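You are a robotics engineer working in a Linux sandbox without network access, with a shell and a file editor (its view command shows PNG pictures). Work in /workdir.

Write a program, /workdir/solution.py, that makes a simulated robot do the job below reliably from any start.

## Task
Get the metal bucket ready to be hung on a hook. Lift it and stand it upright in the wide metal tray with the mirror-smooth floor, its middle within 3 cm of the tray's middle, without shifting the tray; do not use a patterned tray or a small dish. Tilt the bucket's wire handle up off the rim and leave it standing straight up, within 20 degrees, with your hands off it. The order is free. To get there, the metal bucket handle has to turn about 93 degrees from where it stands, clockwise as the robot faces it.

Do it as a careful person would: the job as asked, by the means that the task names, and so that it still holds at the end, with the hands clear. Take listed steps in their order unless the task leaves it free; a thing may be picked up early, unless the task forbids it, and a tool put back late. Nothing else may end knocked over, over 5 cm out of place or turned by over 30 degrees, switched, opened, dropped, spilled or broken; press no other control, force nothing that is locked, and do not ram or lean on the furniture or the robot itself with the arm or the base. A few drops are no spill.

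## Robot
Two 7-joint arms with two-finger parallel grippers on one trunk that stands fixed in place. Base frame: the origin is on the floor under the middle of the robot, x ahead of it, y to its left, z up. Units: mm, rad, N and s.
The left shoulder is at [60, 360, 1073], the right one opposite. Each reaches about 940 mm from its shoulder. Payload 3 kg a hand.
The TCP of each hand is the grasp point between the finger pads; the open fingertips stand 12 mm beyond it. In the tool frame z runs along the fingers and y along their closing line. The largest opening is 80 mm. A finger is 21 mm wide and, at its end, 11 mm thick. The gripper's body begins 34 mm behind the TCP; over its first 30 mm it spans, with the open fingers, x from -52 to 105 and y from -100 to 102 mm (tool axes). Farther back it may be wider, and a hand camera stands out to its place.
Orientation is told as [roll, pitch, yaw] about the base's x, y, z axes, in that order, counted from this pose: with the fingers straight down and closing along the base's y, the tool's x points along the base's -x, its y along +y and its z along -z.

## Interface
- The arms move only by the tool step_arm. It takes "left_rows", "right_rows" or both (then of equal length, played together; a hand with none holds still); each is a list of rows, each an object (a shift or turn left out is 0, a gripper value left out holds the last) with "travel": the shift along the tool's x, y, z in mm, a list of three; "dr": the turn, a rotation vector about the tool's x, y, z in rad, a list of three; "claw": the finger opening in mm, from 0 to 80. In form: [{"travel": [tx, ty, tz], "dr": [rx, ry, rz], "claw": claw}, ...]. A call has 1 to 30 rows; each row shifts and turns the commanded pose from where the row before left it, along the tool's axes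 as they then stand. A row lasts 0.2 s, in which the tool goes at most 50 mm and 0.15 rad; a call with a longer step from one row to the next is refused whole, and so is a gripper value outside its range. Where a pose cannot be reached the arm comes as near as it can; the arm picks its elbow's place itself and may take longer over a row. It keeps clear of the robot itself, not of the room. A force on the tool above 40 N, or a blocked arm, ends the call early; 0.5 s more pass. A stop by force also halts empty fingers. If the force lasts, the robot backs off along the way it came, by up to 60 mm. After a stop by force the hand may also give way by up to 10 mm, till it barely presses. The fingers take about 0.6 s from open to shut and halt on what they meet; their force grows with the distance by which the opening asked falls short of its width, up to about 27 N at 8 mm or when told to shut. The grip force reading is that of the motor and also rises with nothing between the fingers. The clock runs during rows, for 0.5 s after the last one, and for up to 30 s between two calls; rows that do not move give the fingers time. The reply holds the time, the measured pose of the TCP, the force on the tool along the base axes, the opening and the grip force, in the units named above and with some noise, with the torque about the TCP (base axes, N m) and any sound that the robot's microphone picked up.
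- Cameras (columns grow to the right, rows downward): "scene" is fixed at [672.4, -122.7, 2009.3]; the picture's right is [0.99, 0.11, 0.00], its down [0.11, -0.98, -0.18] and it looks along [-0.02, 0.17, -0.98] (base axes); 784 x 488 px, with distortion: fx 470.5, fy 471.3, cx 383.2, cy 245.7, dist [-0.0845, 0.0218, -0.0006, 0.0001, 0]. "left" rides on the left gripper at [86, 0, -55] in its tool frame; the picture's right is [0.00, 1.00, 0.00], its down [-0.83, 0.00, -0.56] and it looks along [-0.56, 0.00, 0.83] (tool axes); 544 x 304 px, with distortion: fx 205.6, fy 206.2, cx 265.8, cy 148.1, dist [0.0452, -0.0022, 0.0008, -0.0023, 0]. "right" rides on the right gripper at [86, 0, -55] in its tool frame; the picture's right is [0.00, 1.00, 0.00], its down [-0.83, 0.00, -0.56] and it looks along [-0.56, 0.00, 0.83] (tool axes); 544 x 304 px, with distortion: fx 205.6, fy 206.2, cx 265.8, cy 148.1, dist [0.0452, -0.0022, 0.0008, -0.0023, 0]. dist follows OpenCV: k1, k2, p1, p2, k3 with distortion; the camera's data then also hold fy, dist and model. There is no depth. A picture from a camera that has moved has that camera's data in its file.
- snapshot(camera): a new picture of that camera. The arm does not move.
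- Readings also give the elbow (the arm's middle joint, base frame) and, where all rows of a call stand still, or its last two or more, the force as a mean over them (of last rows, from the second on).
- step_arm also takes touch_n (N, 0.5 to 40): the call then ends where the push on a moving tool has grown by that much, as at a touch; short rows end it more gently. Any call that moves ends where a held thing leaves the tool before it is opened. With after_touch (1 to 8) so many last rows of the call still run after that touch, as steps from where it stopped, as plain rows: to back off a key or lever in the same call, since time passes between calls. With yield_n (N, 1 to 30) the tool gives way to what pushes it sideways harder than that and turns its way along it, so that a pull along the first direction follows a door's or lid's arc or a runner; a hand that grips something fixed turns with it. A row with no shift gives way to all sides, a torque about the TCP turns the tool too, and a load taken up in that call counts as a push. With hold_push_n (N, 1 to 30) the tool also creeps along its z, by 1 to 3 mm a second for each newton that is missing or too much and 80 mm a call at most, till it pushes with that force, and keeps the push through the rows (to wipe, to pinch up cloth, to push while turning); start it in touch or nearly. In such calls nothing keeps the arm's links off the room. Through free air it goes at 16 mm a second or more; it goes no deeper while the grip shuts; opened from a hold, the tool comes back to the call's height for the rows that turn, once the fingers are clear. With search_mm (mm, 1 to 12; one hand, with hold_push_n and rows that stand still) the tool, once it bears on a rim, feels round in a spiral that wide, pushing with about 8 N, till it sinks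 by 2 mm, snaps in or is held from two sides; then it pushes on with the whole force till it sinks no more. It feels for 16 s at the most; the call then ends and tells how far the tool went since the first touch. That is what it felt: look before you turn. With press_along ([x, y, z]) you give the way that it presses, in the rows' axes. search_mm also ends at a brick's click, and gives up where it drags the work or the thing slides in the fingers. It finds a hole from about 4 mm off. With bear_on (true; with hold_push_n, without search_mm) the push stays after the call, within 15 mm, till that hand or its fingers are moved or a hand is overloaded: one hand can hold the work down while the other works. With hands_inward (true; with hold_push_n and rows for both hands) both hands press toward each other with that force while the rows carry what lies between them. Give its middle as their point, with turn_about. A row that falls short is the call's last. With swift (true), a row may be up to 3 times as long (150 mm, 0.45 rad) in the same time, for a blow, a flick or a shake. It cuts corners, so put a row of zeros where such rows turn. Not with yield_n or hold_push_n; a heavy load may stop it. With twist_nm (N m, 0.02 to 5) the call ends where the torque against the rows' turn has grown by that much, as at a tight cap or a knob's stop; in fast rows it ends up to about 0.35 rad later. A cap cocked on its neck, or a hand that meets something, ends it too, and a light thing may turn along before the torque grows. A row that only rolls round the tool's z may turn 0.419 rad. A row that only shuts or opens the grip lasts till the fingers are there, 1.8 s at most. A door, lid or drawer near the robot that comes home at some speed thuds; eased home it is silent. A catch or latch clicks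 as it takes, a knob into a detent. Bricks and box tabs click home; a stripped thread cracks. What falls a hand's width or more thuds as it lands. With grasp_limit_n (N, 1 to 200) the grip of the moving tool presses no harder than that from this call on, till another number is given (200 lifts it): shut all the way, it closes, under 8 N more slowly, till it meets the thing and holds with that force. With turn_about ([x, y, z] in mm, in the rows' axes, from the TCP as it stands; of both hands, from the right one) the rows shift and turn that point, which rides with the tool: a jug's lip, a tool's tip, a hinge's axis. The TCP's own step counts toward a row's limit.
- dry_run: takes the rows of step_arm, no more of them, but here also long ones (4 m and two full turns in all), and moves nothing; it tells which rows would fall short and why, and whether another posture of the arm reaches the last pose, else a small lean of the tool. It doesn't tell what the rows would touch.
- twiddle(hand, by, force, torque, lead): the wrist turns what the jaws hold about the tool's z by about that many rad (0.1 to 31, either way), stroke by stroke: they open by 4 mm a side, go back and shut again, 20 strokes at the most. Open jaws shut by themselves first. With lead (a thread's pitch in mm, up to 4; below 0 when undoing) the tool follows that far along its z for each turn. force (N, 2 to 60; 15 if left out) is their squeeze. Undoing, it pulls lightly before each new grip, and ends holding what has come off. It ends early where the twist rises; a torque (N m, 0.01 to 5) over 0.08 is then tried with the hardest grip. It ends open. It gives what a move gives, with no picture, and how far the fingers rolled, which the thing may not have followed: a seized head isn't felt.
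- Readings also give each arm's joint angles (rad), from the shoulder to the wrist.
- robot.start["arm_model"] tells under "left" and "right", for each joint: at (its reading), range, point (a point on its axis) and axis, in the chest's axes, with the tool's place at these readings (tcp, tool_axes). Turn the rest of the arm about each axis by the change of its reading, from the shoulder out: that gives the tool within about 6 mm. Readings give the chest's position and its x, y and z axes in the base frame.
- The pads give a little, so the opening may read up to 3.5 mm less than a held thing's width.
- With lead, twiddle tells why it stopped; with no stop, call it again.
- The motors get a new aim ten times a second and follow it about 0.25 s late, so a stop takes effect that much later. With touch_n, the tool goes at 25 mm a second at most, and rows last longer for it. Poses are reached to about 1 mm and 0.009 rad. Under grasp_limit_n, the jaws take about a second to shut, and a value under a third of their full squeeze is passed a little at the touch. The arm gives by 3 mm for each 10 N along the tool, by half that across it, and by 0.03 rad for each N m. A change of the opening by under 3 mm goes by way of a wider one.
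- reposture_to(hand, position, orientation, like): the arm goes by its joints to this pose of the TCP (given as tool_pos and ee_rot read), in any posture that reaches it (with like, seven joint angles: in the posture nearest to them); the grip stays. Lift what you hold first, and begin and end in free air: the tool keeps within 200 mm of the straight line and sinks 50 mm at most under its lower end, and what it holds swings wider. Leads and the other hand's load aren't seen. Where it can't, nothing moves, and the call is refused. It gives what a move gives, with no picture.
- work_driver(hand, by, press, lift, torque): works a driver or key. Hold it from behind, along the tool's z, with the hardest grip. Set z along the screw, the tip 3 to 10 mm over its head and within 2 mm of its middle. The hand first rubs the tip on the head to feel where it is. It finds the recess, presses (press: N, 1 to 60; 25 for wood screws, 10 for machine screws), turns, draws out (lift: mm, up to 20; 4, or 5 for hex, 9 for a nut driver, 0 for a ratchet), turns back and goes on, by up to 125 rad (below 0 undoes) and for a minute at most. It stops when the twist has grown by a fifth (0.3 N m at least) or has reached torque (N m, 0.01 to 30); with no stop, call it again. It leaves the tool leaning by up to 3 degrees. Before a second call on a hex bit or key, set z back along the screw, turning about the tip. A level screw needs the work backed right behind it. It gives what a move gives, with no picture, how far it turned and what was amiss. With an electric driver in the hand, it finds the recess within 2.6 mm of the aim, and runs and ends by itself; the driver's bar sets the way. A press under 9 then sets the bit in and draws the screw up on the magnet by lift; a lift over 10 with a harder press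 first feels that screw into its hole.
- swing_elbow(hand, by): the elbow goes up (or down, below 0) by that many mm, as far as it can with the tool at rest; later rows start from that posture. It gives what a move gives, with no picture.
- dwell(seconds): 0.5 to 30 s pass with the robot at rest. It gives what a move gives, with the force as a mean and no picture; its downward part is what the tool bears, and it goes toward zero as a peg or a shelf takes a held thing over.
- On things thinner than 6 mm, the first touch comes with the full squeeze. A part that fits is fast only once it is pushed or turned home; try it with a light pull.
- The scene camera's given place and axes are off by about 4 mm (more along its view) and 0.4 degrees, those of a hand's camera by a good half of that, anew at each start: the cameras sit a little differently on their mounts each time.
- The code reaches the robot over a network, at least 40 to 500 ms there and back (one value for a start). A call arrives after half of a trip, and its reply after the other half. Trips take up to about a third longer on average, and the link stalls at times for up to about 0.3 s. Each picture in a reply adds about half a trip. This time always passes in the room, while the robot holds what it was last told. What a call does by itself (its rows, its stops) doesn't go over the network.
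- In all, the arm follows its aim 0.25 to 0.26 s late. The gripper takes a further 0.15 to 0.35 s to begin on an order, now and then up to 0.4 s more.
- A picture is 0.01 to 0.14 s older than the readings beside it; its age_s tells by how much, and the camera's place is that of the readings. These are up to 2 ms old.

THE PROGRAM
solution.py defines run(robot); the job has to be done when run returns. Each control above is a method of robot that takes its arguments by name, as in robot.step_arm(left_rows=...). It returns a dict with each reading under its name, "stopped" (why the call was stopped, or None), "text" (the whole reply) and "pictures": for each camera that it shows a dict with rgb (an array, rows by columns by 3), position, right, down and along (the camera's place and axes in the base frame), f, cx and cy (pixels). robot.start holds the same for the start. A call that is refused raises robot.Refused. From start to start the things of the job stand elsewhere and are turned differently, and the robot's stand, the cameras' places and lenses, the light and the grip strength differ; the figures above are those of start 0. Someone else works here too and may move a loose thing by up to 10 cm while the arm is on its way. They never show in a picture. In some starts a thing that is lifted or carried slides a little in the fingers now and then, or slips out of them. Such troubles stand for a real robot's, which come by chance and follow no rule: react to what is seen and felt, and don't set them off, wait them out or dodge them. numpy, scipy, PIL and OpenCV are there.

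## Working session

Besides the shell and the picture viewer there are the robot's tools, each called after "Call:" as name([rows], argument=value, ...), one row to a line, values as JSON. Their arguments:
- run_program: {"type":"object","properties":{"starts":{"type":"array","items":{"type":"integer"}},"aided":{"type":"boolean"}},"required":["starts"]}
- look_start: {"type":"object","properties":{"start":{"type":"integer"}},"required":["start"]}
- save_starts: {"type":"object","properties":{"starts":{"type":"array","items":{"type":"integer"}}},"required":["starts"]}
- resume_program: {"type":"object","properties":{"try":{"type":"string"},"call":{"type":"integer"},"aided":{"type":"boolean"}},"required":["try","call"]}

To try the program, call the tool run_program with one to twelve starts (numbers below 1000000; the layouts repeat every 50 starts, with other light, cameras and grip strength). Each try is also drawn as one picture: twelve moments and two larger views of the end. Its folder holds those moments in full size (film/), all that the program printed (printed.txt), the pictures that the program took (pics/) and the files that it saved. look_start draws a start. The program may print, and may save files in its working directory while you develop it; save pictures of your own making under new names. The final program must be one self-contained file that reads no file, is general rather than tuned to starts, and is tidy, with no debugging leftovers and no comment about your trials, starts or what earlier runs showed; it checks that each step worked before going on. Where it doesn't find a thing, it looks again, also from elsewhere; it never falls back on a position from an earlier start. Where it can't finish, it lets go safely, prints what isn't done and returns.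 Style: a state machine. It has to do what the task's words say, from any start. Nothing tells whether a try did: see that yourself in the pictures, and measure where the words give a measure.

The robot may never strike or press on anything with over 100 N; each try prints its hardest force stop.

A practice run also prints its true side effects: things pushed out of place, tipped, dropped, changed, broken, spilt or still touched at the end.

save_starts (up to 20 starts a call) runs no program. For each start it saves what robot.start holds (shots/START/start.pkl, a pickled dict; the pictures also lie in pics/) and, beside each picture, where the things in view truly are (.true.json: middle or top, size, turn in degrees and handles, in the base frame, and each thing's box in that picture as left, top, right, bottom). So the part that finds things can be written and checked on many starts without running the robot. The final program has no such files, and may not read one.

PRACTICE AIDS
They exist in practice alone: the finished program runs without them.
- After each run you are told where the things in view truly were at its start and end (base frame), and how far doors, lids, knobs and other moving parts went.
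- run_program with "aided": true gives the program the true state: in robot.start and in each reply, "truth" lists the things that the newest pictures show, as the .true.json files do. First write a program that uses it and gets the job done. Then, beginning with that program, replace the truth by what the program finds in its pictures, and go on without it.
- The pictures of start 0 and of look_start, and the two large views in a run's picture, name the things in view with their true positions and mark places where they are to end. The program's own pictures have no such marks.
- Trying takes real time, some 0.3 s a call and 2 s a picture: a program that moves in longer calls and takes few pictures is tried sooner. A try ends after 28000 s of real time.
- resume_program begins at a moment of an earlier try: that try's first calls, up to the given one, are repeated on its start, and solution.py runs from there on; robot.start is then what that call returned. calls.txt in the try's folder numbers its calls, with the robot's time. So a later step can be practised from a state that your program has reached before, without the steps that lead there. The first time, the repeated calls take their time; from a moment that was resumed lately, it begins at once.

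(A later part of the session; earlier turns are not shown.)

```bash
cd /workdir; cat > tab.py <<'E'
import json,glob,pickle,os
for i in sorted(int(x) for x in os.listdir('shots')):
    t=json.load(open(f'shots/{i}/pics/000_scene.true.json'))['things']
    s=pickle.load(open(f'shots/{i}/start.pkl','rb'))
    print(i, 'cam',s['pictures']['scene']['position'], 'L',s['left_tool_pos'],s['left_ee_rot'],'R',s['right_tool_pos'],s['right_ee_rot'],s['chest position'])
    for x in t:
        print('    ',{k:v for k,v in x.items() if k not in('box','moves')})
E
python3 tab.py
```

```text
0 cam [ 672.4 -122.7 2009.3] L [506.6, 314.8, 1365.0] [0.0, 0.0, 0.0] R [481.0, -64.4, 1301.2] [0.0, 0.0, 0.0] [-0.1, -0.2, 1072.9]
     {'name': 'metal bucket', 'centre': [767.0, 167.0, 883.0], 'size': [280.0, 276.0, 260.0], 'yaw': -152.0, 'tilt': 2, 'foot_top_z': [748.0, 1018.0]}
     {'name': 'plain metal tray', 'centre': [720.0, -200.0, 765.0], 'size': [291.0, 291.0, 30.0], 'yaw': -90.0, 'tilt': 0, 'foot_top_z': [750.0, 780.0]}
     {'name': 'metal bucket handle', 'centre': [720.0, 249.0, 987.0], 'handles': [[695.0, 296.0, 983.0]], 'axis': [-0.88, -0.47, -0.02], 'pivot': [764.0, 167.0, 993.0], 'now': 93.0, 'shut_open': [93.0, -93.0]}
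1 cam [ 368.7 -243.4 2024.3] L [443.7, 358.3, 1327.8] [0.0, 0.0, 0.0] R [476.4, -92.2, 1274.1] [0.0, 0.0, 0.0] [0.2, -0.1, 1073.1]
     {'name': 'metal bucket', 'centre': [655.0, 258.0, 880.0], 'size': [280.0, 276.0, 260.0], 'yaw': -77.0, 'tilt': 0, 'foot_top_z': [750.0, 1010.0]}
     {'name': 'plain metal tray', 'centre': [670.0, -200.0, 765.0], 'size': [291.0, 291.0, 30.0], 'yaw': -90.0, 'tilt': 0, 'foot_top_z': [750.0, 780.0]}
     {'name': 'metal bucket handle', 'centre': [565.0, 237.0, 985.0], 'handles': [[513.0, 225.0, 982.0]], 'axis': [0.22, -0.97, 0.0], 'pivot': [655.0, 258.0, 990.0], 'now': 93.0, 'shut_open': [93.0, -93.0]}
2 cam [ 820.4  123.4 2092.5] L [388.7, 375.3, 1317.7] [0.0, 0.0, 0.0] R [409.4, -29.6, 1354.7] [0.0, 0.0, 0.0] [-0.0, 0.1, 1073.1]
     {'name': 'metal bucket', 'centre': [740.0, 327.0, 882.0], 'size': [280.0, 276.0, 260.0], 'yaw': 146.0, 'tilt': 1, 'foot_top_z': [748.0, 1016.0]}
     {'name': 'plain metal tray', 'centre': [720.0, -250.0, 765.0], 'size': [291.0, 291.0, 30.0], 'yaw': -90.0, 'tilt': 0, 'foot_top_z': [750.0, 780.0]}
     {'name': 'metal bucket handle', 'centre': [789.0, 404.0, 988.0], 'handles': [[819.0, 449.0, 986.0]], 'axis': [-0.83, 0.55, -0.02], 'pivot': [738.0, 327.0, 992.0], 'now': 93.0, 'shut_open': [93.0, -93.0]}
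3 cam [ 875.9   31.2 2006. ] L [485.0, 379.4, 1303.2] [0.002, 0.0, 0.0] R [481.5, -60.2, 1345.4] [0.0, 0.0, 0.0] [-0.1, 0.1, 1073.0]
     {'name': 'metal bucket', 'centre': [775.0, 244.0, 883.0], 'size': [280.0, 276.0, 260.0], 'yaw': 91.0, 'tilt': 2, 'foot_top_z': [749.0, 1017.0]}
     {'name': 'plain metal tray', 'centre': [679.0, -191.0, 765.0], 'size': [291.0, 291.0, 30.0], 'yaw': -172.0, 'tilt': 0, 'foot_top_z': [750.0, 780.0]}
     {'name': 'metal bucket handle', 'centre': [865.0, 245.0, 990.0], 'handles': [[918.0, 245.0, 989.0]], 'axis': [-0.01, 1.0, 0.0], 'pivot': [772.0, 244.0, 993.0], 'now': 93.0, 'shut_open': [93.0, -93.0]}
4 cam [ 826.7 -335.3 1998. ] L [549.0, 249.1, 1268.5] [0.0, 0.0, 0.0] R [441.1, -201.8, 1363.4] [0.0, 0.0, 0.0] [0.0, 0.1, 1073.2]
     {'name': 'metal bucket', 'centre': [711.0, 116.0, 880.0], 'size': [280.0, 276.0, 260.0], 'yaw': 72.0, 'tilt': 0, 'foot_top_z': [750.0, 1010.0]}
     {'name': 'plain metal tray', 'centre': [741.0, -300.0, 765.0], 'size': [291.0, 291.0, 30.0], 'yaw': 89.0, 'tilt': 0, 'foot_top_z': [750.0, 780.0]}
     {'name': 'metal bucket handle', 'centre': [799.0, 88.0, 985.0], 'handles': [[850.0, 72.0, 982.0]], 'axis': [0.3, 0.95, 0.0], 'pivot': [711.0, 116.0, 990.0], 'now': 93.0, 'shut_open': [93.0, -93.0]}
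5 cam [ 537.  -261.8 2000.9] L [449.0, 302.6, 1354.8] [0.0, 0.0, 0.0] R [406.3, -58.1, 1356.5] [0.0, 0.0, 0.0] [0.1, 0.1, 1072.9]
     {'name': 'metal bucket', 'centre': [756.0, 163.0, 884.0], 'size': [280.0, 276.0, 260.0], 'yaw': 179.0, 'tilt': 2, 'foot_top_z': [749.0, 1018.0]}
     {'name': 'plain metal tray', 'centre': [662.0, -281.0, 765.0], 'size': [291.0, 291.0, 30.0], 'yaw': 92.0, 'tilt': 0, 'foot_top_z': [750.0, 780.0]}
     {'name': 'metal bucket handle', 'centre': [753.0, 255.0, 989.0], 'handles': [[754.0, 308.0, 986.0]], 'axis': [-1.0, 0.01, -0.04], 'pivot': [752.0, 163.0, 993.0], 'now': 93.0, 'shut_open': [93.0, -93.0]}
6 cam [ 585.9 -338.  1939.7] L [501.5, 264.3, 1315.1] [0.0, 0.0, 0.0] R [467.5, -130.2, 1294.5] [0.0, 0.0, 0.0] [0.2, 0.1, 1073.1]
     {'name': 'metal bucket', 'centre': [715.0, 165.0, 883.0], 'size': [280.0, 276.0, 260.0], 'yaw': 79.0, 'tilt': 1, 'foot_top_z': [749.0, 1017.0]}
     {'name': 'plain metal tray', 'centre': [670.0, -200.0, 765.0], 'size': [291.0, 291.0, 30.0], 'yaw': -90.0, 'tilt': 0, 'foot_top_z': [750.0, 780.0]}
     {'name': 'metal bucket handle', 'centre': [804.0, 148.0, 990.0], 'handles': [[856.0, 138.0, 989.0]], 'axis': [0.18, 0.98, 0.0], 'pivot': [713.0, 165.0, 993.0], 'now': 93.0, 'shut_open': [93.0, -93.0]}
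7 cam [ 797.8  173.8 2099.1] L [497.5, 353.0, 1296.6] [0.0, 0.0, 0.0] R [480.8, -64.7, 1302.2] [0.0, 0.0, 0.0] [0.2, -0.1, 1072.9]
     {'name': 'metal bucket', 'centre': [793.0, 379.0, 883.0], 'size': [280.0, 276.0, 260.0], 'yaw': 30.0, 'tilt': 2, 'foot_top_z': [747.0, 1019.0]}
     {'name': 'plain metal tray', 'centre': [771.0, -202.0, 765.0], 'size': [291.0, 291.0, 30.0], 'yaw': -92.0, 'tilt': 0, 'foot_top_z': [750.0, 780.0]}
     {'name': 'metal bucket handle', 'centre': [835.0, 298.0, 990.0], 'handles': [[861.0, 251.0, 988.0]], 'axis': [0.87, 0.49, 0.03], 'pivot': [789.0, 378.0, 993.0], 'now': 93.0, 'shut_open': [93.0, -93.0]}
8 cam [ 773.8  -48.3 2055.3] L [548.7, 407.4, 1300.4] [0.0, 0.0, 0.0] R [410.5, -10.7, 1356.6] [0.0, 0.0, 0.0] [0.0, -0.1, 1073.0]
     {'name': 'metal bucket', 'centre': [784.0, 295.0, 883.0], 'size': [280.0, 276.0, 260.0], 'yaw': -164.0, 'tilt': 2, 'foot_top_z': [748.0, 1018.0]}
     {'name': 'plain metal tray', 'centre': [728.0, -195.0, 765.0], 'size': [291.0, 291.0, 30.0], 'yaw': -87.0, 'tilt': 0, 'foot_top_z': [750.0, 780.0]}
     {'name': 'metal bucket handle', 'centre': [755.0, 384.0, 987.0], 'handles': [[741.0, 436.0, 984.0]], 'axis': [-0.96, -0.28, -0.03], 'pivot': [780.0, 295.0, 993.0], 'now': 93.0, 'shut_open': [93.0, -93.0]}
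9 cam [ 555.8  312.6 2074.3] L [407.9, 350.8, 1296.5] [0.0, 0.0, 0.0] R [477.6, -85.5, 1309.9] [0.0, 0.0, 0.0] [-0.0, -0.1, 1073.0]
     {'name': 'metal bucket', 'centre': [787.0, 328.0, 882.0], 'size': [280.0, 276.0, 260.0], 'yaw': -102.0, 'tilt': 1, 'foot_top_z': [749.0, 1016.0]}
     {'name': 'plain metal tray', 'centre': [770.0, -250.0, 765.0], 'size': [291.0, 291.0, 30.0], 'yaw': -90.0, 'tilt': 0, 'foot_top_z': [750.0, 780.0]}
     {'name': 'metal bucket handle', 'centre': [694.0, 348.0, 985.0], 'handles': [[642.0, 359.0, 981.0]], 'axis': [-0.21, -0.98, 0.0], 'pivot': [784.0, 328.0, 992.0], 'now': 93.0, 'shut_open': [93.0, -93.0]}
10 cam [ 854.8  115.4 2055.8] L [597.8, 361.2, 1324.2] [0.0, 0.0, 0.0] R [536.5, -80.3, 1295.1] [0.0, 0.0, 0.0] [-0.0, -0.1, 1073.1]
     {'name': 'metal bucket', 'centre': [691.0, 180.0, 880.0], 'size': [280.0, 276.0, 260.0], 'yaw': 146.0, 'tilt': 0, 'foot_top_z': [750.0, 1010.0]}
     {'name': 'plain metal tray', 'centre': [800.0, -244.0, 765.0], 'size': [291.0, 291.0, 30.0], 'yaw': 84.0, 'tilt': 0, 'foot_top_z': [750.0, 780.0]}
     {'name': 'metal bucket handle', 'centre': [742.0, 257.0, 985.0], 'handles': [[772.0, 301.0, 982.0]], 'axis': [-0.83, 0.55, 0.0], 'pivot': [691.0, 180.0, 990.0], 'now': 93.0, 'shut_open': [93.0, -93.0]}
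11 cam [ 856.1  304.1 2032.9] L [543.5, 400.1, 1321.2] [0.0, 0.0, 0.0] R [408.5, -41.1, 1365.4] [0.0, 0.0, 0.0] [0.0, 0.0, 1073.0]
     {'name': 'metal bucket', 'centre': [758.0, 295.0, 880.0], 'size': [280.0, 276.0, 260.0], 'yaw': -94.0, 'tilt': 0, 'foot_top_z': [750.0, 1010.0]}
     {'name': 'plain metal tray', 'centre': [770.0, -200.0, 765.0], 'size': [291.0, 291.0, 30.0], 'yaw': -90.0, 'tilt': 0, 'foot_top_z': [750.0, 780.0]}
     {'name': 'metal bucket handle', 'centre': [666.0, 302.0, 985.0], 'handles': [[613.0, 306.0, 982.0]], 'axis': [-0.07, -1.0, 0.0], 'pivot': [758.0, 295.0, 990.0], 'now': 93.0, 'shut_open': [93.0, -93.0]}
12 cam [ 835.5  198.1 2011.9] L [508.5, 270.2, 1367.7] [0.0, 0.0, 0.0] R [469.8, -120.9, 1337.3] [0.0, 0.0, 0.0] [0.1, -0.2, 1072.9]
     {'name': 'metal bucket', 'centre': [822.0, 142.0, 883.0], 'size': [280.0, 276.0, 260.0], 'yaw': -161.0, 'tilt': 2, 'foot_top_z': [748.0, 1017.0]}
     {'name': 'plain metal tray', 'centre': [801.0, -289.0, 765.0], 'size': [291.0, 291.0, 30.0], 'yaw': 92.0, 'tilt': 0, 'foot_top_z': [750.0, 780.0]}
     {'name': 'metal bucket handle', 'centre': [789.0, 229.0, 987.0], 'handles': [[772.0, 280.0, 984.0]], 'axis': [-0.94, -0.33, -0.02], 'pivot': [820.0, 142.0, 993.0], 'now': 93.0, 'shut_open': [93.0, -93.0]}
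13 cam [ 640.   289.3 1916.9] L [495.4, 193.8, 1275.9] [0.0, 0.0, 0.0] R [542.9, -217.2, 1272.1] [0.0, 0.0, 0.0] [0.1, -0.0, 1073.0]
     {'name': 'metal bucket', 'centre': [800.0, 92.0, 882.0], 'size': [280.0, 276.0, 260.0], 'yaw': 83.0, 'tilt': 1, 'foot_top_z': [749.0, 1016.0]}
     {'name': 'plain metal tray', 'centre': [765.0, -224.0, 765.0], 'size': [291.0, 291.0, 30.0], 'yaw': 180.0, 'tilt': 0, 'foot_top_z': [750.0, 780.0]}
     {'name': 'metal bucket handle', 'centre': [889.0, 81.0, 990.0], 'handles': [[942.0, 74.0, 988.0]], 'axis': [0.12, 0.99, 0.0], 'pivot': [797.0, 92.0, 992.0], 'now': 93.0, 'shut_open': [93.0, -93.0]}
14 cam [ 791.4 -127.8 2017.7] L [517.9, 379.4, 1279.7] [0.0, 0.0, 0.0] R [466.4, -133.8, 1310.8] [0.0, 0.0, 0.0] [-0.1, 0.1, 1073.0]
     {'name': 'metal bucket', 'centre': [632.0, 244.0, 880.0], 'size': [280.0, 276.0, 260.0], 'yaw': -52.0, 'tilt': 0, 'foot_top_z': [750.0, 1010.0]}
     {'name': 'plain metal tray', 'centre': [604.0, -213.0, 765.0], 'size': [291.0, 291.0, 30.0], 'yaw': -1.0, 'tilt': 0, 'foot_top_z': [750.0, 780.0]}
     {'name': 'metal bucket handle', 'centre': [559.0, 188.0, 985.0], 'handles': [[516.0, 155.0, 982.0]], 'axis': [0.61, -0.79, 0.0], 'pivot': [632.0, 244.0, 990.0], 'now': 93.0, 'shut_open': [93.0, -93.0]}
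15 cam [ 679.4  -50.8 2068.6] L [514.2, 385.8, 1341.8] [0.0, 0.0, 0.0] R [483.8, -31.5, 1306.4] [0.0, 0.0, 0.0] [-0.0, 0.1, 1073.0]
     {'name': 'metal bucket', 'centre': [668.0, 241.0, 880.0], 'size': [280.0, 276.0, 260.0], 'yaw': -159.0, 'tilt': 0, 'foot_top_z': [750.0, 1010.0]}
     {'name': 'plain metal tray', 'centre': [675.0, -230.0, 765.0], 'size': [291.0, 291.0, 30.0], 'yaw': -95.0, 'tilt': 0, 'foot_top_z': [750.0, 780.0]}
     {'name': 'metal bucket handle', 'centre': [635.0, 328.0, 985.0], 'handles': [[616.0, 377.0, 982.0]], 'axis': [-0.93, -0.36, 0.0], 'pivot': [668.0, 241.0, 990.0], 'now': 93.0, 'shut_open': [93.0, -93.0]}
16 cam [ 335.5   67.  1927.8] L [583.0, 293.3, 1311.1] [0.0, 0.0, 0.0] R [607.9, -312.8, 1281.6] [-0.002, 0.0, -0.002] [0.1, -0.1, 1072.9]
     {'name': 'metal bucket', 'centre': [809.0, 8.0, 884.0], 'size': [280.0, 276.0, 260.0], 'yaw': 177.0, 'tilt': 1, 'foot_top_z': [751.0, 1016.0]}
     {'name': 'plain metal tray', 'centre': [668.0, -281.0, 765.0], 'size': [291.0, 291.0, 30.0], 'yaw': -90.0, 'tilt': 0, 'foot_top_z': [750.0, 780.0]}
     {'name': 'metal bucket handle', 'centre': [813.0, 101.0, 989.0], 'handles': [[816.0, 154.0, 986.0]], 'axis': [-1.0, 0.06, -0.02], 'pivot': [807.0, 8.0, 994.0], 'now': 93.0, 'shut_open': [93.0, -93.0]}
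17 cam [ 765.9  -76.  2052.4] L [455.8, 165.8, 1361.7] [0.0, 0.0, 0.0] R [447.6, -187.3, 1351.8] [0.0, 0.0, 0.0] [0.0, -0.0, 1073.1]
     {'name': 'metal bucket', 'centre': [763.0, 163.0, 883.0], 'size': [280.0, 276.0, 260.0], 'yaw': -34.0, 'tilt': 1, 'foot_top_z': [748.0, 1017.0]}
     {'name': 'plain metal tray', 'centre': [720.0, -300.0, 765.0], 'size': [291.0, 291.0, 30.0], 'yaw': -90.0, 'tilt': 0, 'foot_top_z': [750.0, 780.0]}
     {'name': 'metal bucket handle', 'centre': [708.0, 87.0, 986.0], 'handles': [[679.0, 43.0, 983.0]], 'axis': [0.83, -0.56, 0.02], 'pivot': [760.0, 163.0, 993.0], 'now': 93.0, 'shut_open': [93.0, -93.0]}
18 cam [ 607.2  -68.2 2079.4] L [403.1, 335.1, 1271.5] [0.0, 0.0, 0.0] R [484.9, 2.7, 1292.7] [0.0, 0.0, 0.0] [0.2, -0.1, 1073.1]
     {'name': 'metal bucket', 'centre': [819.0, 293.0, 884.0], 'size': [280.0, 276.0, 260.0], 'yaw': -166.0, 'tilt': 1, 'foot_top_z': [752.0, 1016.0]}
     {'name': 'plain metal tray', 'centre': [794.0, -222.0, 765.0], 'size': [291.0, 291.0, 30.0], 'yaw': -90.0, 'tilt': 0, 'foot_top_z': [750.0, 780.0]}
     {'name': 'metal bucket handle', 'centre': [795.0, 383.0, 989.0], 'handles': [[782.0, 435.0, 986.0]], 'axis': [-0.97, -0.24, -0.01], 'pivot': [817.0, 293.0, 994.0], 'now': 93.0, 'shut_open': [93.0, -93.0]}
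19 cam [ 889.3  178.  2054. ] L [480.2, 282.0, 1360.2] [0.0, 0.0, 0.0] R [470.3, -119.9, 1359.6] [0.0, 0.0, 0.0] [0.1, 0.0, 1073.0]
     {'name': 'metal bucket', 'centre': [767.0, 256.0, 883.0], 'size': [280.0, 276.0, 260.0], 'yaw': 85.0, 'tilt': 1, 'foot_top_z': [749.0, 1017.0]}
     {'name': 'plain metal tray', 'centre': [794.0, -245.0, 765.0], 'size': [291.0, 291.0, 30.0], 'yaw': -98.0, 'tilt': 0, 'foot_top_z': [750.0, 780.0]}
     {'name': 'metal bucket handle', 'centre': [856.0, 247.0, 990.0], 'handles': [[909.0, 242.0, 989.0]], 'axis': [0.09, 1.0, 0.0], 'pivot': [764.0, 256.0, 993.0], 'now': 93.0, 'shut_open': [93.0, -93.0]}
20 cam [ 860.4  198.8 2072.7] L [424.8, 467.1, 1357.9] [0.0, 0.0, 0.0] R [483.9, -36.3, 1300.0] [0.0, 0.0, 0.0] [-0.0, -0.0, 1073.0]
     {'name': 'metal bucket', 'centre': [652.0, 304.0, 880.0], 'size': [280.0, 276.0, 260.0], 'yaw': -180.0, 'tilt': 0, 'foot_top_z': [750.0, 1010.0]}
     {'name': 'plain metal tray', 'centre': [720.0, -300.0, 765.0], 'size': [291.0, 291.0, 30.0], 'yaw': -90.0, 'tilt': 0, 'foot_top_z': [750.0, 780.0]}
     {'name': 'metal bucket handle', 'centre': [652.0, 397.0, 985.0], 'handles': [[651.0, 450.0, 982.0]], 'axis': [-1.0, -0.01, 0.0], 'pivot': [652.0, 304.0, 990.0], 'now': 93.0, 'shut_open': [93.0, -93.0]}
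21 cam [ 775.8 -151.4 2012.5] L [512.1, 257.2, 1314.9] [0.0, 0.0, 0.0] R [477.4, -84.7, 1331.7] [0.0, 0.0, 0.0] [-0.0, -0.0, 1073.1]
     {'name': 'metal bucket', 'centre': [647.0, 215.0, 880.0], 'size': [280.0, 276.0, 260.0], 'yaw': 38.0, 'tilt': 0, 'foot_top_z': [750.0, 1010.0]}
     {'name': 'plain metal tray', 'centre': [670.0, -200.0, 765.0], 'size': [291.0, 291.0, 30.0], 'yaw': -90.0, 'tilt': 0, 'foot_top_z': [750.0, 780.0]}
     {'name': 'metal bucket handle', 'centre': [704.0, 142.0, 985.0], 'handles': [[738.0, 101.0, 982.0]], 'axis': [0.78, 0.62, 0.0], 'pivot': [647.0, 215.0, 990.0], 'now': 93.0, 'shut_open': [93.0, -93.0]}
22 cam [ 813.5 -190.2 2033.1] L [551.6, 405.3, 1348.9] [0.0, 0.0, 0.0] R [473.2, -106.9, 1350.3] [0.0, 0.0, 0.0] [-0.0, -0.1, 1073.1]
     {'name': 'metal bucket', 'centre': [626.0, 190.0, 880.0], 'size': [280.0, 276.0, 260.0], 'yaw': 159.0, 'tilt': 0, 'foot_top_z': [750.0, 1010.0]}
     {'name': 'plain metal tray', 'centre': [623.0, -280.0, 765.0], 'size': [291.0, 291.0, 30.0], 'yaw': 5.0, 'tilt': 0, 'foot_top_z': [750.0, 780.0]}
     {'name': 'metal bucket handle', 'centre': [659.0, 276.0, 985.0], 'handles': [[679.0, 326.0, 982.0]], 'axis': [-0.93, 0.36, 0.0], 'pivot': [626.0, 190.0, 990.0], 'now': 93.0, 'shut_open': [93.0, -93.0]}
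23 cam [ 524.9 -148.6 2101.4] L [557.0, 403.2, 1302.3] [0.0, 0.0, 0.0] R [475.0, -99.2, 1365.3] [0.0, 0.0, 0.0] [-0.1, -0.0, 1073.0]
     {'name': 'metal bucket', 'centre': [687.0, 177.0, 880.0], 'size': [280.0, 276.0, 260.0], 'yaw': -92.0, 'tilt': 0, 'foot_top_z': [750.0, 1010.0]}
     {'name': 'plain metal tray', 'centre': [753.0, -254.0, 765.0], 'size': [291.0, 291.0, 30.0], 'yaw': -94.0, 'tilt': 0, 'foot_top_z': [750.0, 780.0]}
     {'name': 'metal bucket handle', 'centre': [594.0, 180.0, 985.0], 'handles': [[541.0, 182.0, 982.0]], 'axis': [-0.04, -1.0, 0.0], 'pivot': [687.0, 177.0, 990.0], 'now': 93.0, 'shut_open': [93.0, -93.0]}
24 cam [ 757.8  290.4 2044.2] L [449.0, 343.9, 1325.7] [0.0, 0.0, 0.0] R [567.0, -128.5, 1306.0] [0.0, 0.0, 0.0] [0.1, 0.2, 1073.3]
     {'name': 'metal bucket', 'centre': [626.0, 276.0, 880.0], 'size': [280.0, 276.0, 260.0], 'yaw': -49.0, 'tilt': 0, 'foot_top_z': [750.0, 1010.0]}
     {'name': 'plain metal tray', 'centre': [656.0, -178.0, 765.0], 'size': [291.0, 291.0, 30.0], 'yaw': -85.0, 'tilt': 0, 'foot_top_z': [750.0, 780.0]}
     {'name': 'metal bucket handle', 'centre': [556.0, 215.0, 985.0], 'handles': [[516.0, 180.0, 982.0]], 'axis': [0.65, -0.76, 0.0], 'pivot': [626.0, 276.0, 990.0], 'now': 93.0, 'shut_open': [93.0, -93.0]}
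25 cam [ 780.2  -25.5 2081.4] L [571.9, 379.9, 1307.5] [0.0, 0.0, 0.0] R [480.3, -68.4, 1352.1] [0.0, 0.0, 0.0] [0.1, 0.0, 1072.8]
     {'name': 'metal bucket', 'centre': [763.0, 269.0, 883.0], 'size': [280.0, 276.0, 260.0], 'yaw': 68.0, 'tilt': 1, 'foot_top_z': [748.0, 1017.0]}
     {'name': 'plain metal tray', 'centre': [720.0, -300.0, 765.0], 'size': [291.0, 291.0, 30.0], 'yaw': -90.0, 'tilt': 0, 'foot_top_z': [750.0, 780.0]}
     {'name': 'metal bucket handle', 'centre': [846.0, 233.0, 990.0], 'handles': [[895.0, 213.0, 988.0]], 'axis': [0.38, 0.92, 0.01], 'pivot': [760.0, 269.0, 993.0], 'now': 93.0, 'shut_open': [93.0, -93.0]}
26 cam [ 522.8 -162.9 2081.2] L [516.7, 439.2, 1371.7] [0.0, 0.0, 0.0] R [474.4, -102.0, 1312.4] [0.0, 0.0, 0.0] [0.0, -0.0, 1073.0]
     {'name': 'metal bucket', 'centre': [758.0, 255.0, 880.0], 'size': [280.0, 276.0, 260.0], 'yaw': -161.0, 'tilt': 0, 'foot_top_z': [750.0, 1010.0]}
     {'name': 'plain metal tray', 'centre': [804.0, -294.0, 765.0], 'size': [291.0, 291.0, 30.0], 'yaw': -87.0, 'tilt': 0, 'foot_top_z': [750.0, 780.0]}
     {'name': 'metal bucket handle', 'centre': [728.0, 342.0, 985.0], 'handles': [[711.0, 393.0, 982.0]], 'axis': [-0.95, -0.33, 0.0], 'pivot': [758.0, 255.0, 990.0], 'now': 93.0, 'shut_open': [93.0, -93.0]}
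27 cam [ 685.9 -148.  2014.2] L [513.6, 248.0, 1317.8] [0.0, 0.0, 0.0] R [462.5, -146.4, 1366.5] [0.0, 0.0, 0.0] [0.1, -0.1, 1073.0]
     {'name': 'metal bucket', 'centre': [741.0, 74.0, 880.0], 'size': [280.0, 276.0, 260.0], 'yaw': 102.0, 'tilt': 0, 'foot_top_z': [750.0, 1010.0]}
     {'name': 'plain metal tray', 'centre': [770.0, -250.0, 765.0], 'size': [291.0, 291.0, 30.0], 'yaw': -90.0, 'tilt': 0, 'foot_top_z': [750.0, 780.0]}
     {'name': 'metal bucket handle', 'centre': [832.0, 94.0, 985.0], 'handles': [[884.0, 105.0, 982.0]], 'axis': [-0.21, 0.98, 0.0], 'pivot': [741.0, 74.0, 990.0], 'now': 93.0, 'shut_open': [93.0, -93.0]}
28 cam [ 871.2  203.3 2044.5] L [550.2, 388.4, 1316.7] [0.0, 0.0, 0.0] R [408.8, -38.2, 1347.9] [0.0, 0.0, 0.0] [-0.1, -0.1, 1073.0]
     {'name': 'metal bucket', 'centre': [748.0, 330.0, 883.0], 'size': [280.0, 276.0, 260.0], 'yaw': -86.0, 'tilt': 2, 'foot_top_z': [749.0, 1018.0]}
     {'name': 'plain metal tray', 'centre': [670.0, -250.0, 765.0], 'size': [291.0, 291.0, 30.0], 'yaw': -90.0, 'tilt': 0, 'foot_top_z': [750.0, 780.0]}
     {'name': 'metal bucket handle', 'centre': [652.0, 323.0, 985.0], 'handles': [[599.0, 319.0, 981.0]], 'axis': [0.08, -1.0, 0.0], 'pivot': [744.0, 330.0, 993.0], 'now': 93.0, 'shut_open': [93.0, -93.0]}
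29 cam [ 634.3 -431.  1961.1] L [496.4, 275.0, 1268.8] [0.0, 0.0, 0.0] R [481.6, -231.1, 1340.7] [0.0, 0.0, 0.0] [-0.2, 0.1, 1073.1]
     {'name': 'metal bucket', 'centre': [706.0, 57.0, 880.0], 'size': [280.0, 276.0, 260.0], 'yaw': 143.0, 'tilt': 0, 'foot_top_z': [750.0, 1010.0]}
     {'name': 'plain metal tray', 'centre': [720.0, -300.0, 765.0], 'size': [291.0, 291.0, 30.0], 'yaw': -90.0, 'tilt': 0, 'foot_top_z': [750.0, 780.0]}
     {'name': 'metal bucket handle', 'centre': [762.0, 131.0, 985.0], 'handles': [[794.0, 173.0, 982.0]], 'axis': [-0.8, 0.6, 0.0], 'pivot': [706.0, 57.0, 990.0], 'now': 93.0, 'shut_open': [93.0, -93.0]}
30 cam [ 785.3 -159.5 2018.1] L [417.5, 305.0, 1358.2] [0.0, 0.0, 0.0] R [473.6, -105.3, 1344.4] [0.0, 0.0, 0.0] [-0.1, -0.0, 1073.2]
     {'name': 'metal bucket', 'centre': [831.0, 267.0, 884.0], 'size': [280.0, 276.0, 260.0], 'yaw': -86.0, 'tilt': 0, 'foot_top_z': [753.0, 1015.0]}
     {'name': 'plain metal tray', 'centre': [653.0, -239.0, 765.0], 'size': [291.0, 291.0, 30.0], 'yaw': 178.0, 'tilt': 0, 'foot_top_z': [750.0, 780.0]}
     {'name': 'metal bucket handle', 'centre': [738.0, 260.0, 988.0], 'handles': [[685.0, 256.0, 985.0]], 'axis': [0.07, -1.0, 0.0], 'pivot': [830.0, 267.0, 994.0], 'now': 93.0, 'shut_open': [93.0, -93.0]}
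31 cam [1031.4 -158.7 1999.4] L [438.7, 289.8, 1365.5] [0.0, 0.0, 0.0] R [457.3, -162.3, 1369.6] [0.0, 0.0, 0.0] [-0.1, -0.0, 1073.1]
     {'name': 'metal bucket', 'centre': [830.0, 120.0, 883.0], 'size': [280.0, 276.0, 260.0], 'yaw': 149.0, 'tilt': 2, 'foot_top_z': [747.0, 1018.0]}
     {'name': 'plain metal tray', 'centre': [770.0, -250.0, 765.0], 'size': [291.0, 291.0, 30.0], 'yaw': -90.0, 'tilt': 0, 'foot_top_z': [750.0, 780.0]}
     {'name': 'metal bucket handle', 'centre': [875.0, 200.0, 989.0], 'handles': [[903.0, 245.0, 987.0]], 'axis': [-0.85, 0.52, -0.02], 'pivot': [827.0, 121.0, 993.0], 'now': 93.0, 'shut_open': [93.0, -93.0]}
32 cam [ 466.8 -164.9 2087.3] L [424.4, 308.1, 1296.1] [0.0, 0.0, 0.0] R [517.1, -17.8, 1269.0] [0.0, 0.0, 0.0] [0.1, 0.2, 1073.0]
     {'name': 'metal bucket', 'centre': [679.0, 270.0, 880.0], 'size': [280.0, 276.0, 260.0], 'yaw': -121.0, 'tilt': 0, 'foot_top_z': [750.0, 1010.0]}
     {'name': 'plain metal tray', 'centre': [720.0, -250.0, 765.0], 'size': [291.0, 291.0, 30.0], 'yaw': -90.0, 'tilt': 0, 'foot_top_z': [750.0, 780.0]}
     {'name': 'metal bucket handle', 'centre': [600.0, 318.0, 985.0], 'handles': [[554.0, 345.0, 982.0]], 'axis': [-0.51, -0.86, 0.0], 'pivot': [679.0, 270.0, 990.0], 'now': 93.0, 'shut_open': [93.0, -93.0]}
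33 cam [ 613.5 -102.2 2079.6] L [451.8, 248.5, 1314.8] [0.0, 0.0, 0.0] R [403.1, -76.6, 1371.3] [0.0, 0.0, 0.0] [-0.1, -0.1, 1072.9]
     {'name': 'metal bucket', 'centre': [710.0, 303.0, 880.0], 'size': [280.0, 276.0, 260.0], 'yaw': -1.0, 'tilt': 0, 'foot_top_z': [750.0, 1010.0]}
     {'name': 'plain metal tray', 'centre': [720.0, -250.0, 765.0], 'size': [291.0, 291.0, 30.0], 'yaw': -90.0, 'tilt': 0, 'foot_top_z': [750.0, 780.0]}
     {'name': 'metal bucket handle', 'centre': [708.0, 210.0, 985.0], 'handles': [[707.0, 157.0, 982.0]], 'axis': [1.0, -0.02, 0.0], 'pivot': [710.0, 303.0, 990.0], 'now': 93.0, 'shut_open': [93.0, -93.0]}
34 cam [ 764.5    5.  2073.9] L [491.2, 408.8, 1290.2] [0.0, 0.0, 0.0] R [554.1, -53.0, 1270.3] [0.0, 0.0, 0.0] [0.1, 0.1, 1073.0]
     {'name': 'metal bucket', 'centre': [762.0, 323.0, 884.0], 'size': [280.0, 276.0, 260.0], 'yaw': 70.0, 'tilt': 1, 'foot_top_z': [752.0, 1016.0]}
     {'name': 'plain metal tray', 'centre': [670.0, -250.0, 765.0], 'size': [291.0, 291.0, 30.0], 'yaw': -90.0, 'tilt': 0, 'foot_top_z': [750.0, 780.0]}
     {'name': 'metal bucket handle', 'centre': [847.0, 292.0, 990.0], 'handles': [[898.0, 274.0, 988.0]], 'axis': [0.34, 0.94, 0.0], 'pivot': [760.0, 323.0, 994.0], 'now': 93.0, 'shut_open': [93.0, -93.0]}
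35 cam [ 909.5 -317.1 2031.3] L [501.0, 389.7, 1338.9] [0.0, 0.0, 0.0] R [472.7, -108.8, 1367.9] [0.0, 0.0, 0.0] [0.2, -0.2, 1073.1]
     {'name': 'metal bucket', 'centre': [682.0, 279.0, 880.0], 'size': [280.0, 276.0, 260.0], 'yaw': 93.0, 'tilt': 0, 'foot_top_z': [750.0, 1010.0]}
     {'name': 'plain metal tray', 'centre': [799.0, -279.0, 765.0], 'size': [291.0, 291.0, 30.0], 'yaw': 178.0, 'tilt': 0, 'foot_top_z': [750.0, 780.0]}
     {'name': 'metal bucket handle', 'centre': [775.0, 283.0, 985.0], 'handles': [[828.0, 286.0, 982.0]], 'axis': [-0.05, 1.0, 0.0], 'pivot': [682.0, 279.0, 990.0], 'now': 93.0, 'shut_open': [93.0, -93.0]}
36 cam [ 937.1  104.1 2072.1] L [426.9, 338.5, 1345.0] [0.0, 0.0, 0.0] R [476.1, -93.2, 1293.0] [0.0, 0.0, 0.0] [0.2, 0.0, 1073.1]
     {'name': 'metal bucket', 'centre': [702.0, 313.0, 880.0], 'size': [280.0, 276.0, 260.0], 'yaw': -16.0, 'tilt': 0, 'foot_top_z': [750.0, 1010.0]}
     {'name': 'plain metal tray', 'centre': [738.0, -246.0, 765.0], 'size': [291.0, 291.0, 30.0], 'yaw': 173.0, 'tilt': 0, 'foot_top_z': [750.0, 780.0]}
     {'name': 'metal bucket handle', 'centre': [676.0, 224.0, 985.0], 'handles': [[661.0, 173.0, 982.0]], 'axis': [0.96, -0.28, 0.0], 'pivot': [702.0, 313.0, 990.0], 'now': 93.0, 'shut_open': [93.0, -93.0]}
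37 cam [ 852.1  196.2 2048.7] L [423.9, 236.3, 1343.1] [0.0, 0.0, 0.0] R [454.1, -170.5, 1353.1] [0.0, 0.0, 0.0] [-0.1, 0.0, 1072.9]
     {'name': 'metal bucket', 'centre': [799.0, 252.0, 883.0], 'size': [280.0, 276.0, 260.0], 'yaw': 11.0, 'tilt': 2, 'foot_top_z': [748.0, 1019.0]}
     {'name': 'plain metal tray', 'centre': [739.0, -288.0, 765.0], 'size': [291.0, 291.0, 30.0], 'yaw': -5.0, 'tilt': 0, 'foot_top_z': [750.0, 780.0]}
     {'name': 'metal bucket handle', 'centre': [814.0, 161.0, 989.0], 'handles': [[825.0, 108.0, 986.0]], 'axis': [0.98, 0.2, 0.03], 'pivot': [795.0, 251.0, 993.0], 'now': 93.0, 'shut_open': [93.0, -93.0]}
38 cam [ 604.6  125.1 2034.3] L [429.8, 321.8, 1290.2] [0.0, 0.0, 0.0] R [483.3, -43.9, 1328.7] [0.0, 0.0, 0.0] [-0.0, -0.1, 1073.1]
     {'name': 'metal bucket', 'centre': [749.0, 263.0, 883.0], 'size': [280.0, 276.0, 260.0], 'yaw': 133.0, 'tilt': 2, 'foot_top_z': [747.0, 1020.0]}
     {'name': 'plain metal tray', 'centre': [670.0, -200.0, 765.0], 'size': [291.0, 291.0, 30.0], 'yaw': -90.0, 'tilt': 0, 'foot_top_z': [750.0, 780.0]}
     {'name': 'metal bucket handle', 'centre': [813.0, 327.0, 991.0], 'handles': [[851.0, 363.0, 989.0]], 'axis': [-0.69, 0.73, -0.02], 'pivot': [745.0, 263.0, 993.0], 'now': 93.0, 'shut_open': [93.0, -93.0]}
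39 cam [ 630.5  -10.1 2003.6] L [499.0, 151.3, 1292.8] [0.0, 0.0, 0.0] R [507.5, -215.0, 1333.4] [0.0, 0.0, 0.0] [0.2, -0.1, 1073.0]
     {'name': 'metal bucket', 'centre': [758.0, 43.0, 884.0], 'size': [280.0, 276.0, 260.0], 'yaw': -72.0, 'tilt': 2, 'foot_top_z': [747.0, 1020.0]}
     {'name': 'plain metal tray', 'centre': [670.0, -300.0, 765.0], 'size': [291.0, 291.0, 30.0], 'yaw': -90.0, 'tilt': 0, 'foot_top_z': [750.0, 780.0]}
     {'name': 'metal bucket handle', 'centre': [666.0, 15.0, 986.0], 'handles': [[615.0, -2.0, 981.0]], 'axis': [0.31, -0.95, 0.01], 'pivot': [754.0, 43.0, 994.0], 'now': 93.0, 'shut_open': [93.0, -93.0]}
```

```bash
cd /workdir; cat > mont.py <<'E'
import sys,cv2,numpy as np
def mont(ims,cols,out):
    h=max(i.shape[0] for i in ims); w=max(i.shape[1] for i in ims)
    rows=(len(ims)+cols-1)//cols
    M=np.zeros((rows*h,cols*w,3),np.uint8)
    for k,i in enumerate(ims):
        M[(k//cols)*h:(k//cols)*h+i.shape[0],(k%cols)*w:(k%cols)*w+i.shape[1]]=i
    cv2.imwrite(out,M)
if __name__=='__main__':
    out=sys.argv[1]; cols=int(sys.argv[2])
    ims=[]
    for f in sys.argv[3:]:
        i=cv2.imread(f); cv2.putText(i,f[-32:],(5,15),0,0.5,(0,255,0),1); ims.append(i)
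    mont(ims,cols,out)
E
mkdir -p v; python3 mont.py v/a.png 2 shots/{0,1,2,3,4,5}/pics/000_scene.png;python3 mont.py v/b.png 2 shots/{6,7,8,9,10,11}/pics/000_scene.png
```

```text
(no output)
```

View /workdir/v/a.png

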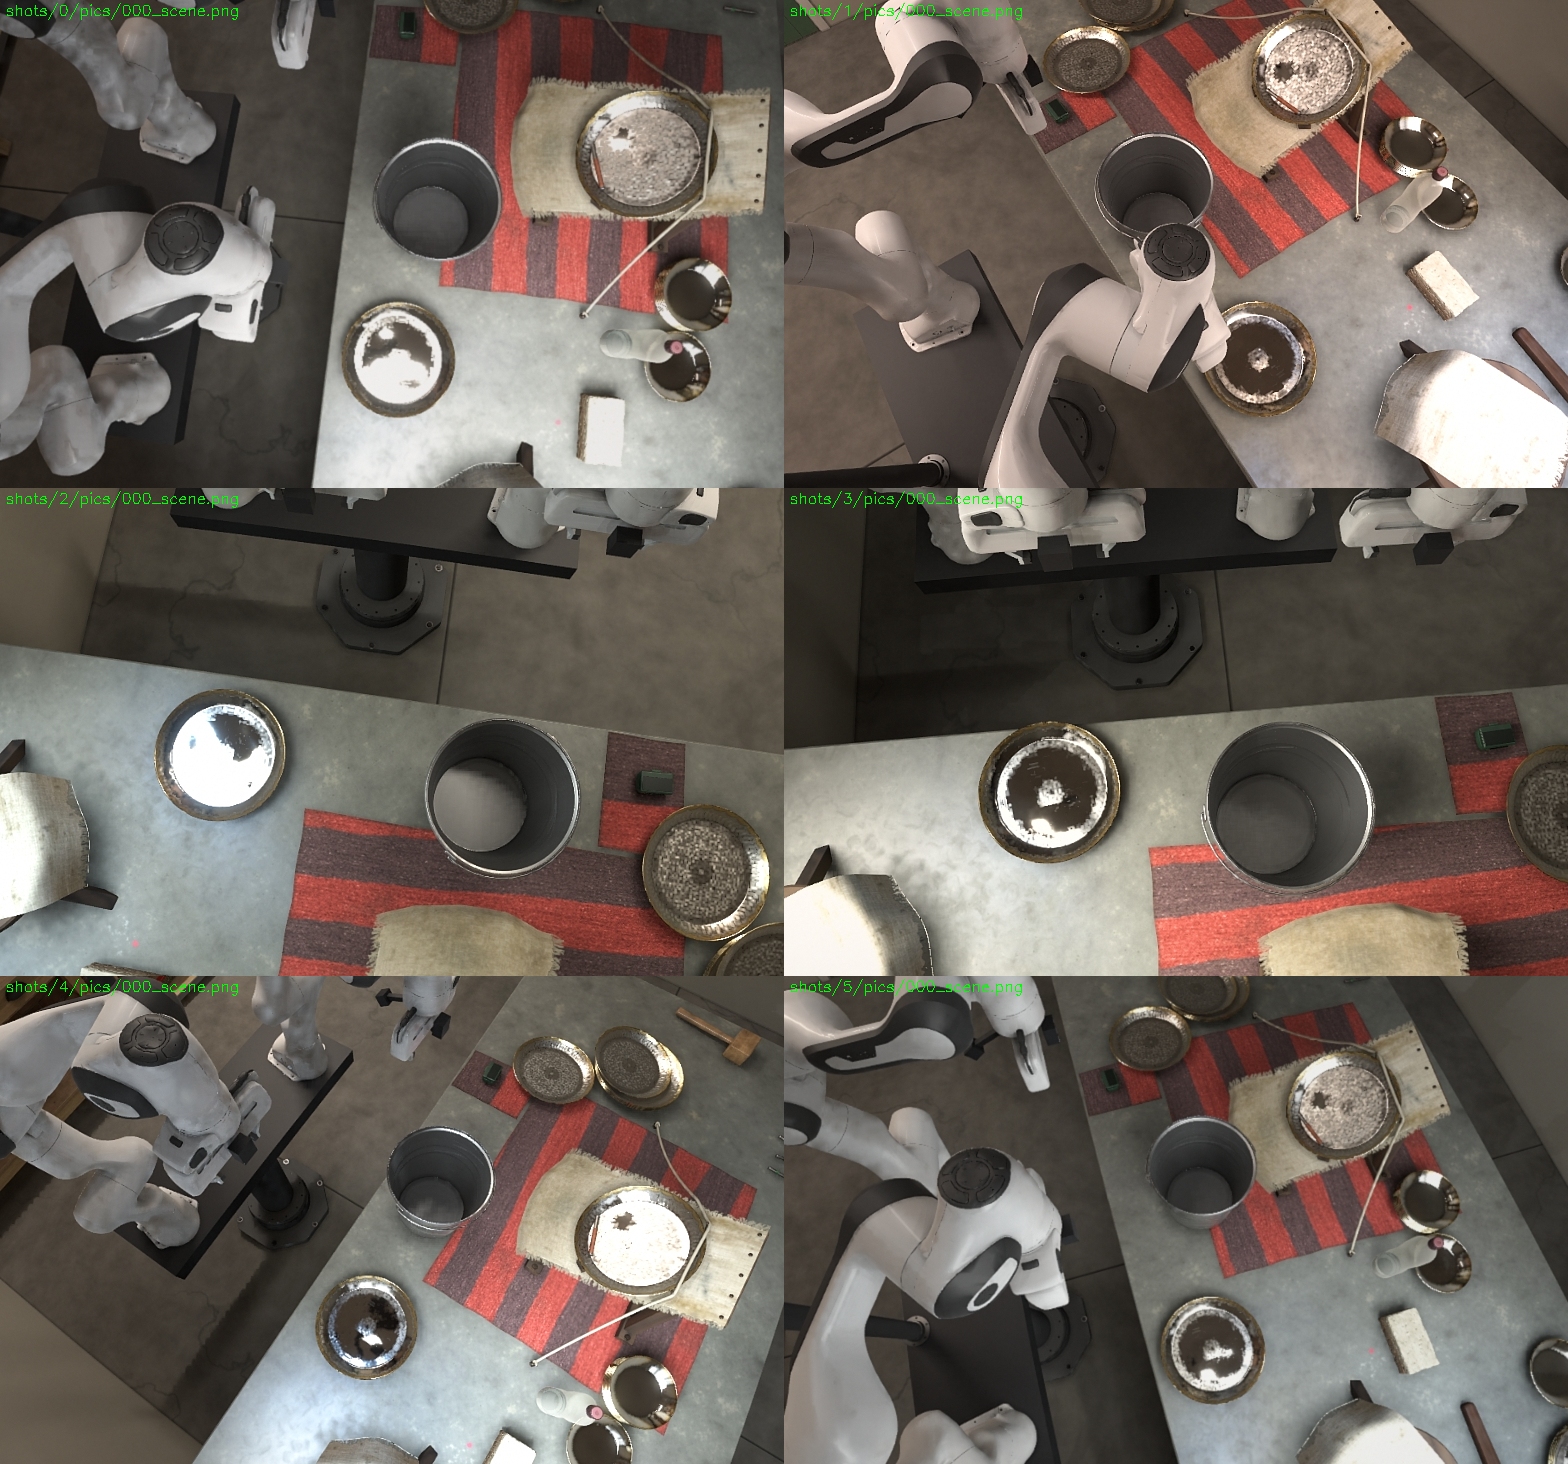

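View /workdir/v/b.png

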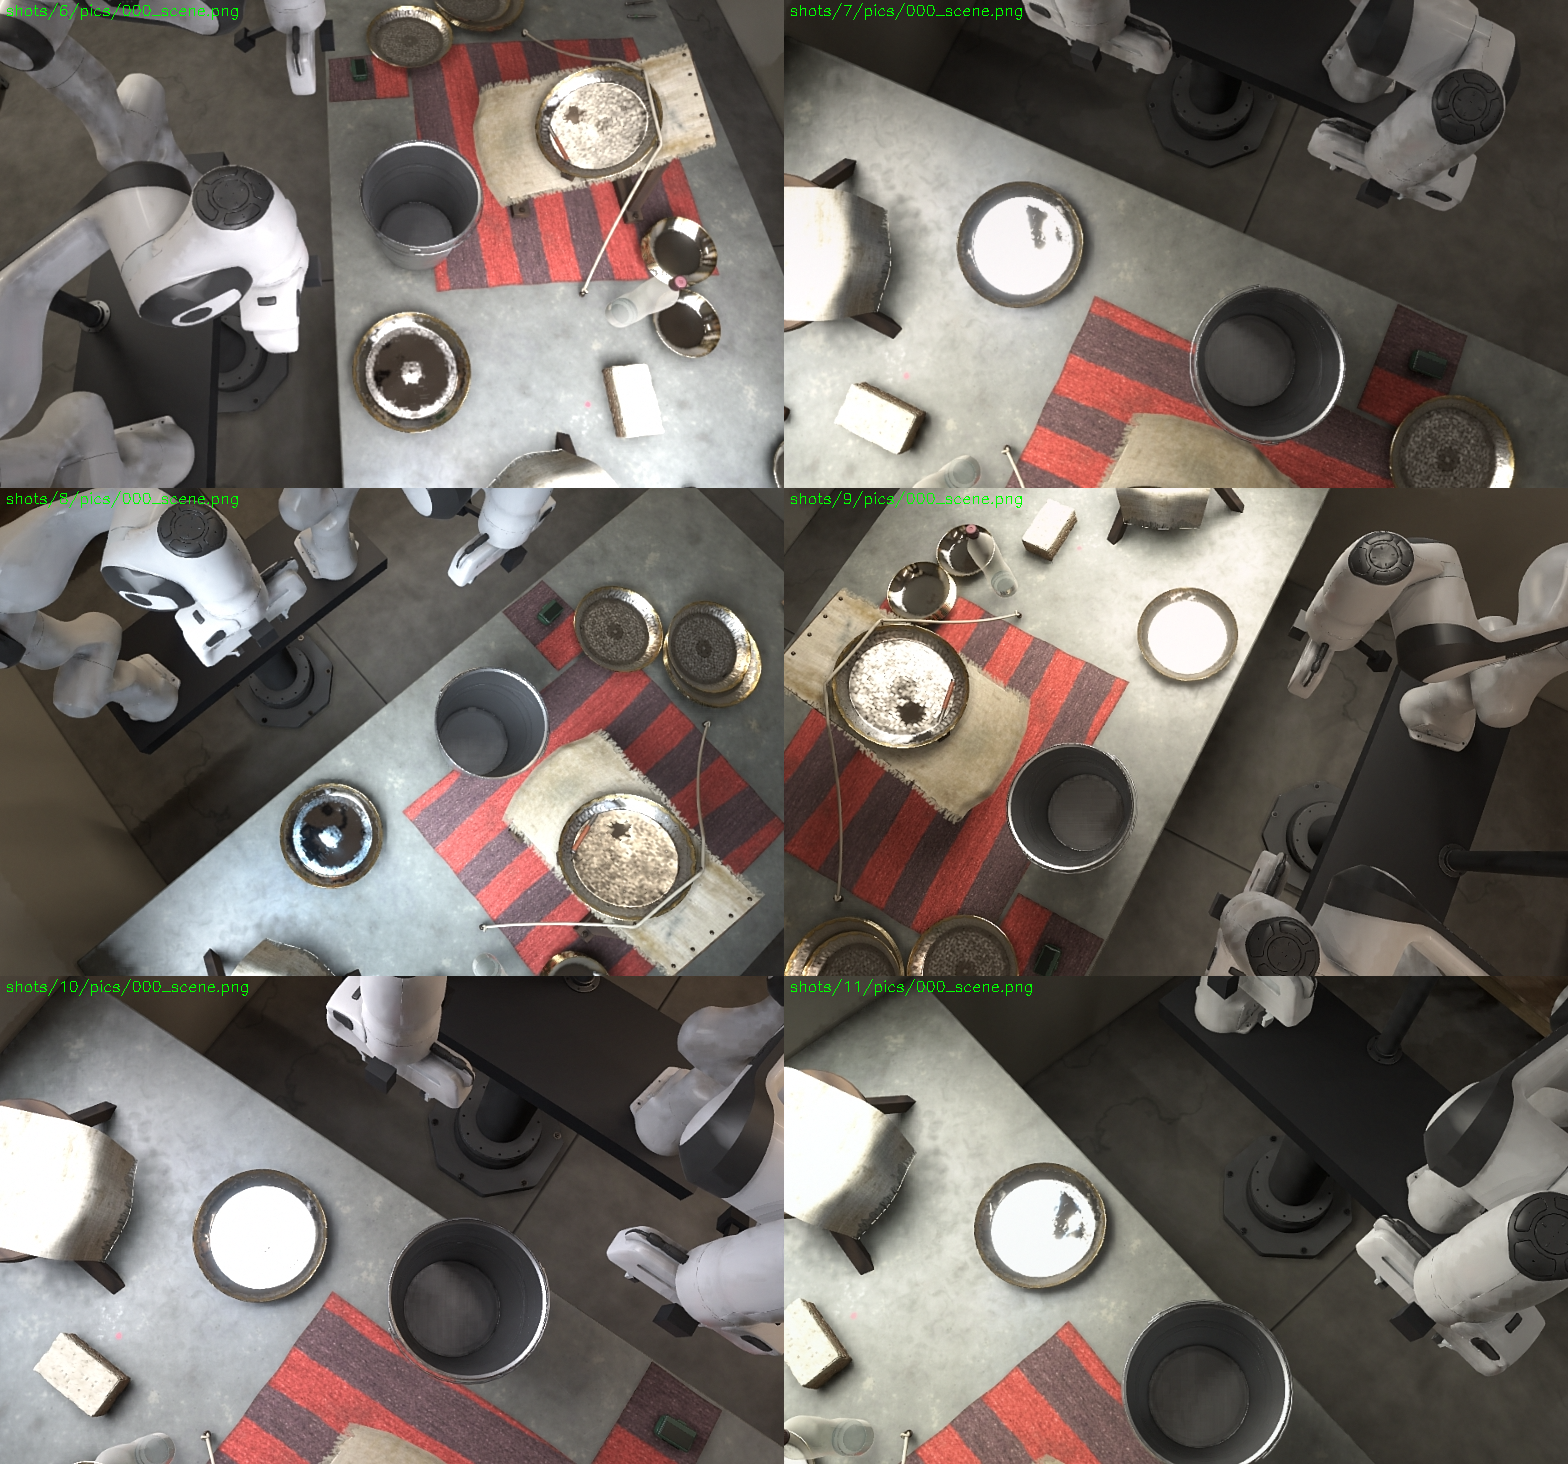

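```bash
cd /workdir; cat > util.py <<'E'
import json,pickle,numpy as np,cv2
def load(i):
    s=pickle.load(open(f'shots/{i}/start.pkl','rb'))
    t={x['name']:x for c in ('left','right','scene') for x in json.load(open(f'shots/{i}/pics/000_{c}.true.json'))['things']}
    return s,t
def loadpic(path):
    p=json.load(open(path[:-4]+'.json'))
    for k in ('position','right','down','along','dist'): p[k]=np.array(p[k],float)
    p['rgb']=cv2.imread(path)[:,:,::-1].copy()
    return p
def proj(p,P):
    P=np.asarray(P,float)-p['position']
    z=P@p['along']; x=P@p['right']/z; y=P@p['down']/z
    k1,k2,p1,p2,k3=p['dist']; r=x*x+y*y; g=1+r*(k1+r*(k2+r*k3))
    return np.stack([p['f']*(x*g+2*p1*x*y+p2*(r+2*x*x))+p['cx'],p['fy']*(y*g+p1*(r+2*y*y)+2*p2*x*y)+p['cy']],-1)
E
cat > z.py <<'E'
from util import *
from mont import mont
ims=[]
for i in [0,2,3,4,6,7,9,10,11]:
    s,t=load(i); p=s['pictures']['scene']; h=t['metal bucket handle']
    c=proj(p,np.array(h['pivot'])); S=5
    M=np.array([[S,0,260-S*c[0]],[0,S,260-S*c[1]]]);S=2.8;M=np.array([[S,0,260-S*c[0]],[0,S,260-S*c[1]]])
    im=cv2.warpAffine(p['rgb'][:,:,::-1],M,(520,520),flags=cv2.INTER_CUBIC)
    im=(255*(im/255.)**0.7).astype(np.uint8)
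    for P,col in ((h['handles'][0],(0,255,0)),(np.array(h['pivot'])+140*np.array(h['axis']),(255,0,0)),(np.array(h['pivot'])-140*np.array(h['axis']),(255,0,0))):
        q=proj(p,P)*S+M[:,2]; cv2.circle(im,tuple(int(v) for v in q),10,col,1)
    ims.append(im)
mont(ims,3,'v/a.png')
E
python3 z.py
```

```text
(no output)
```

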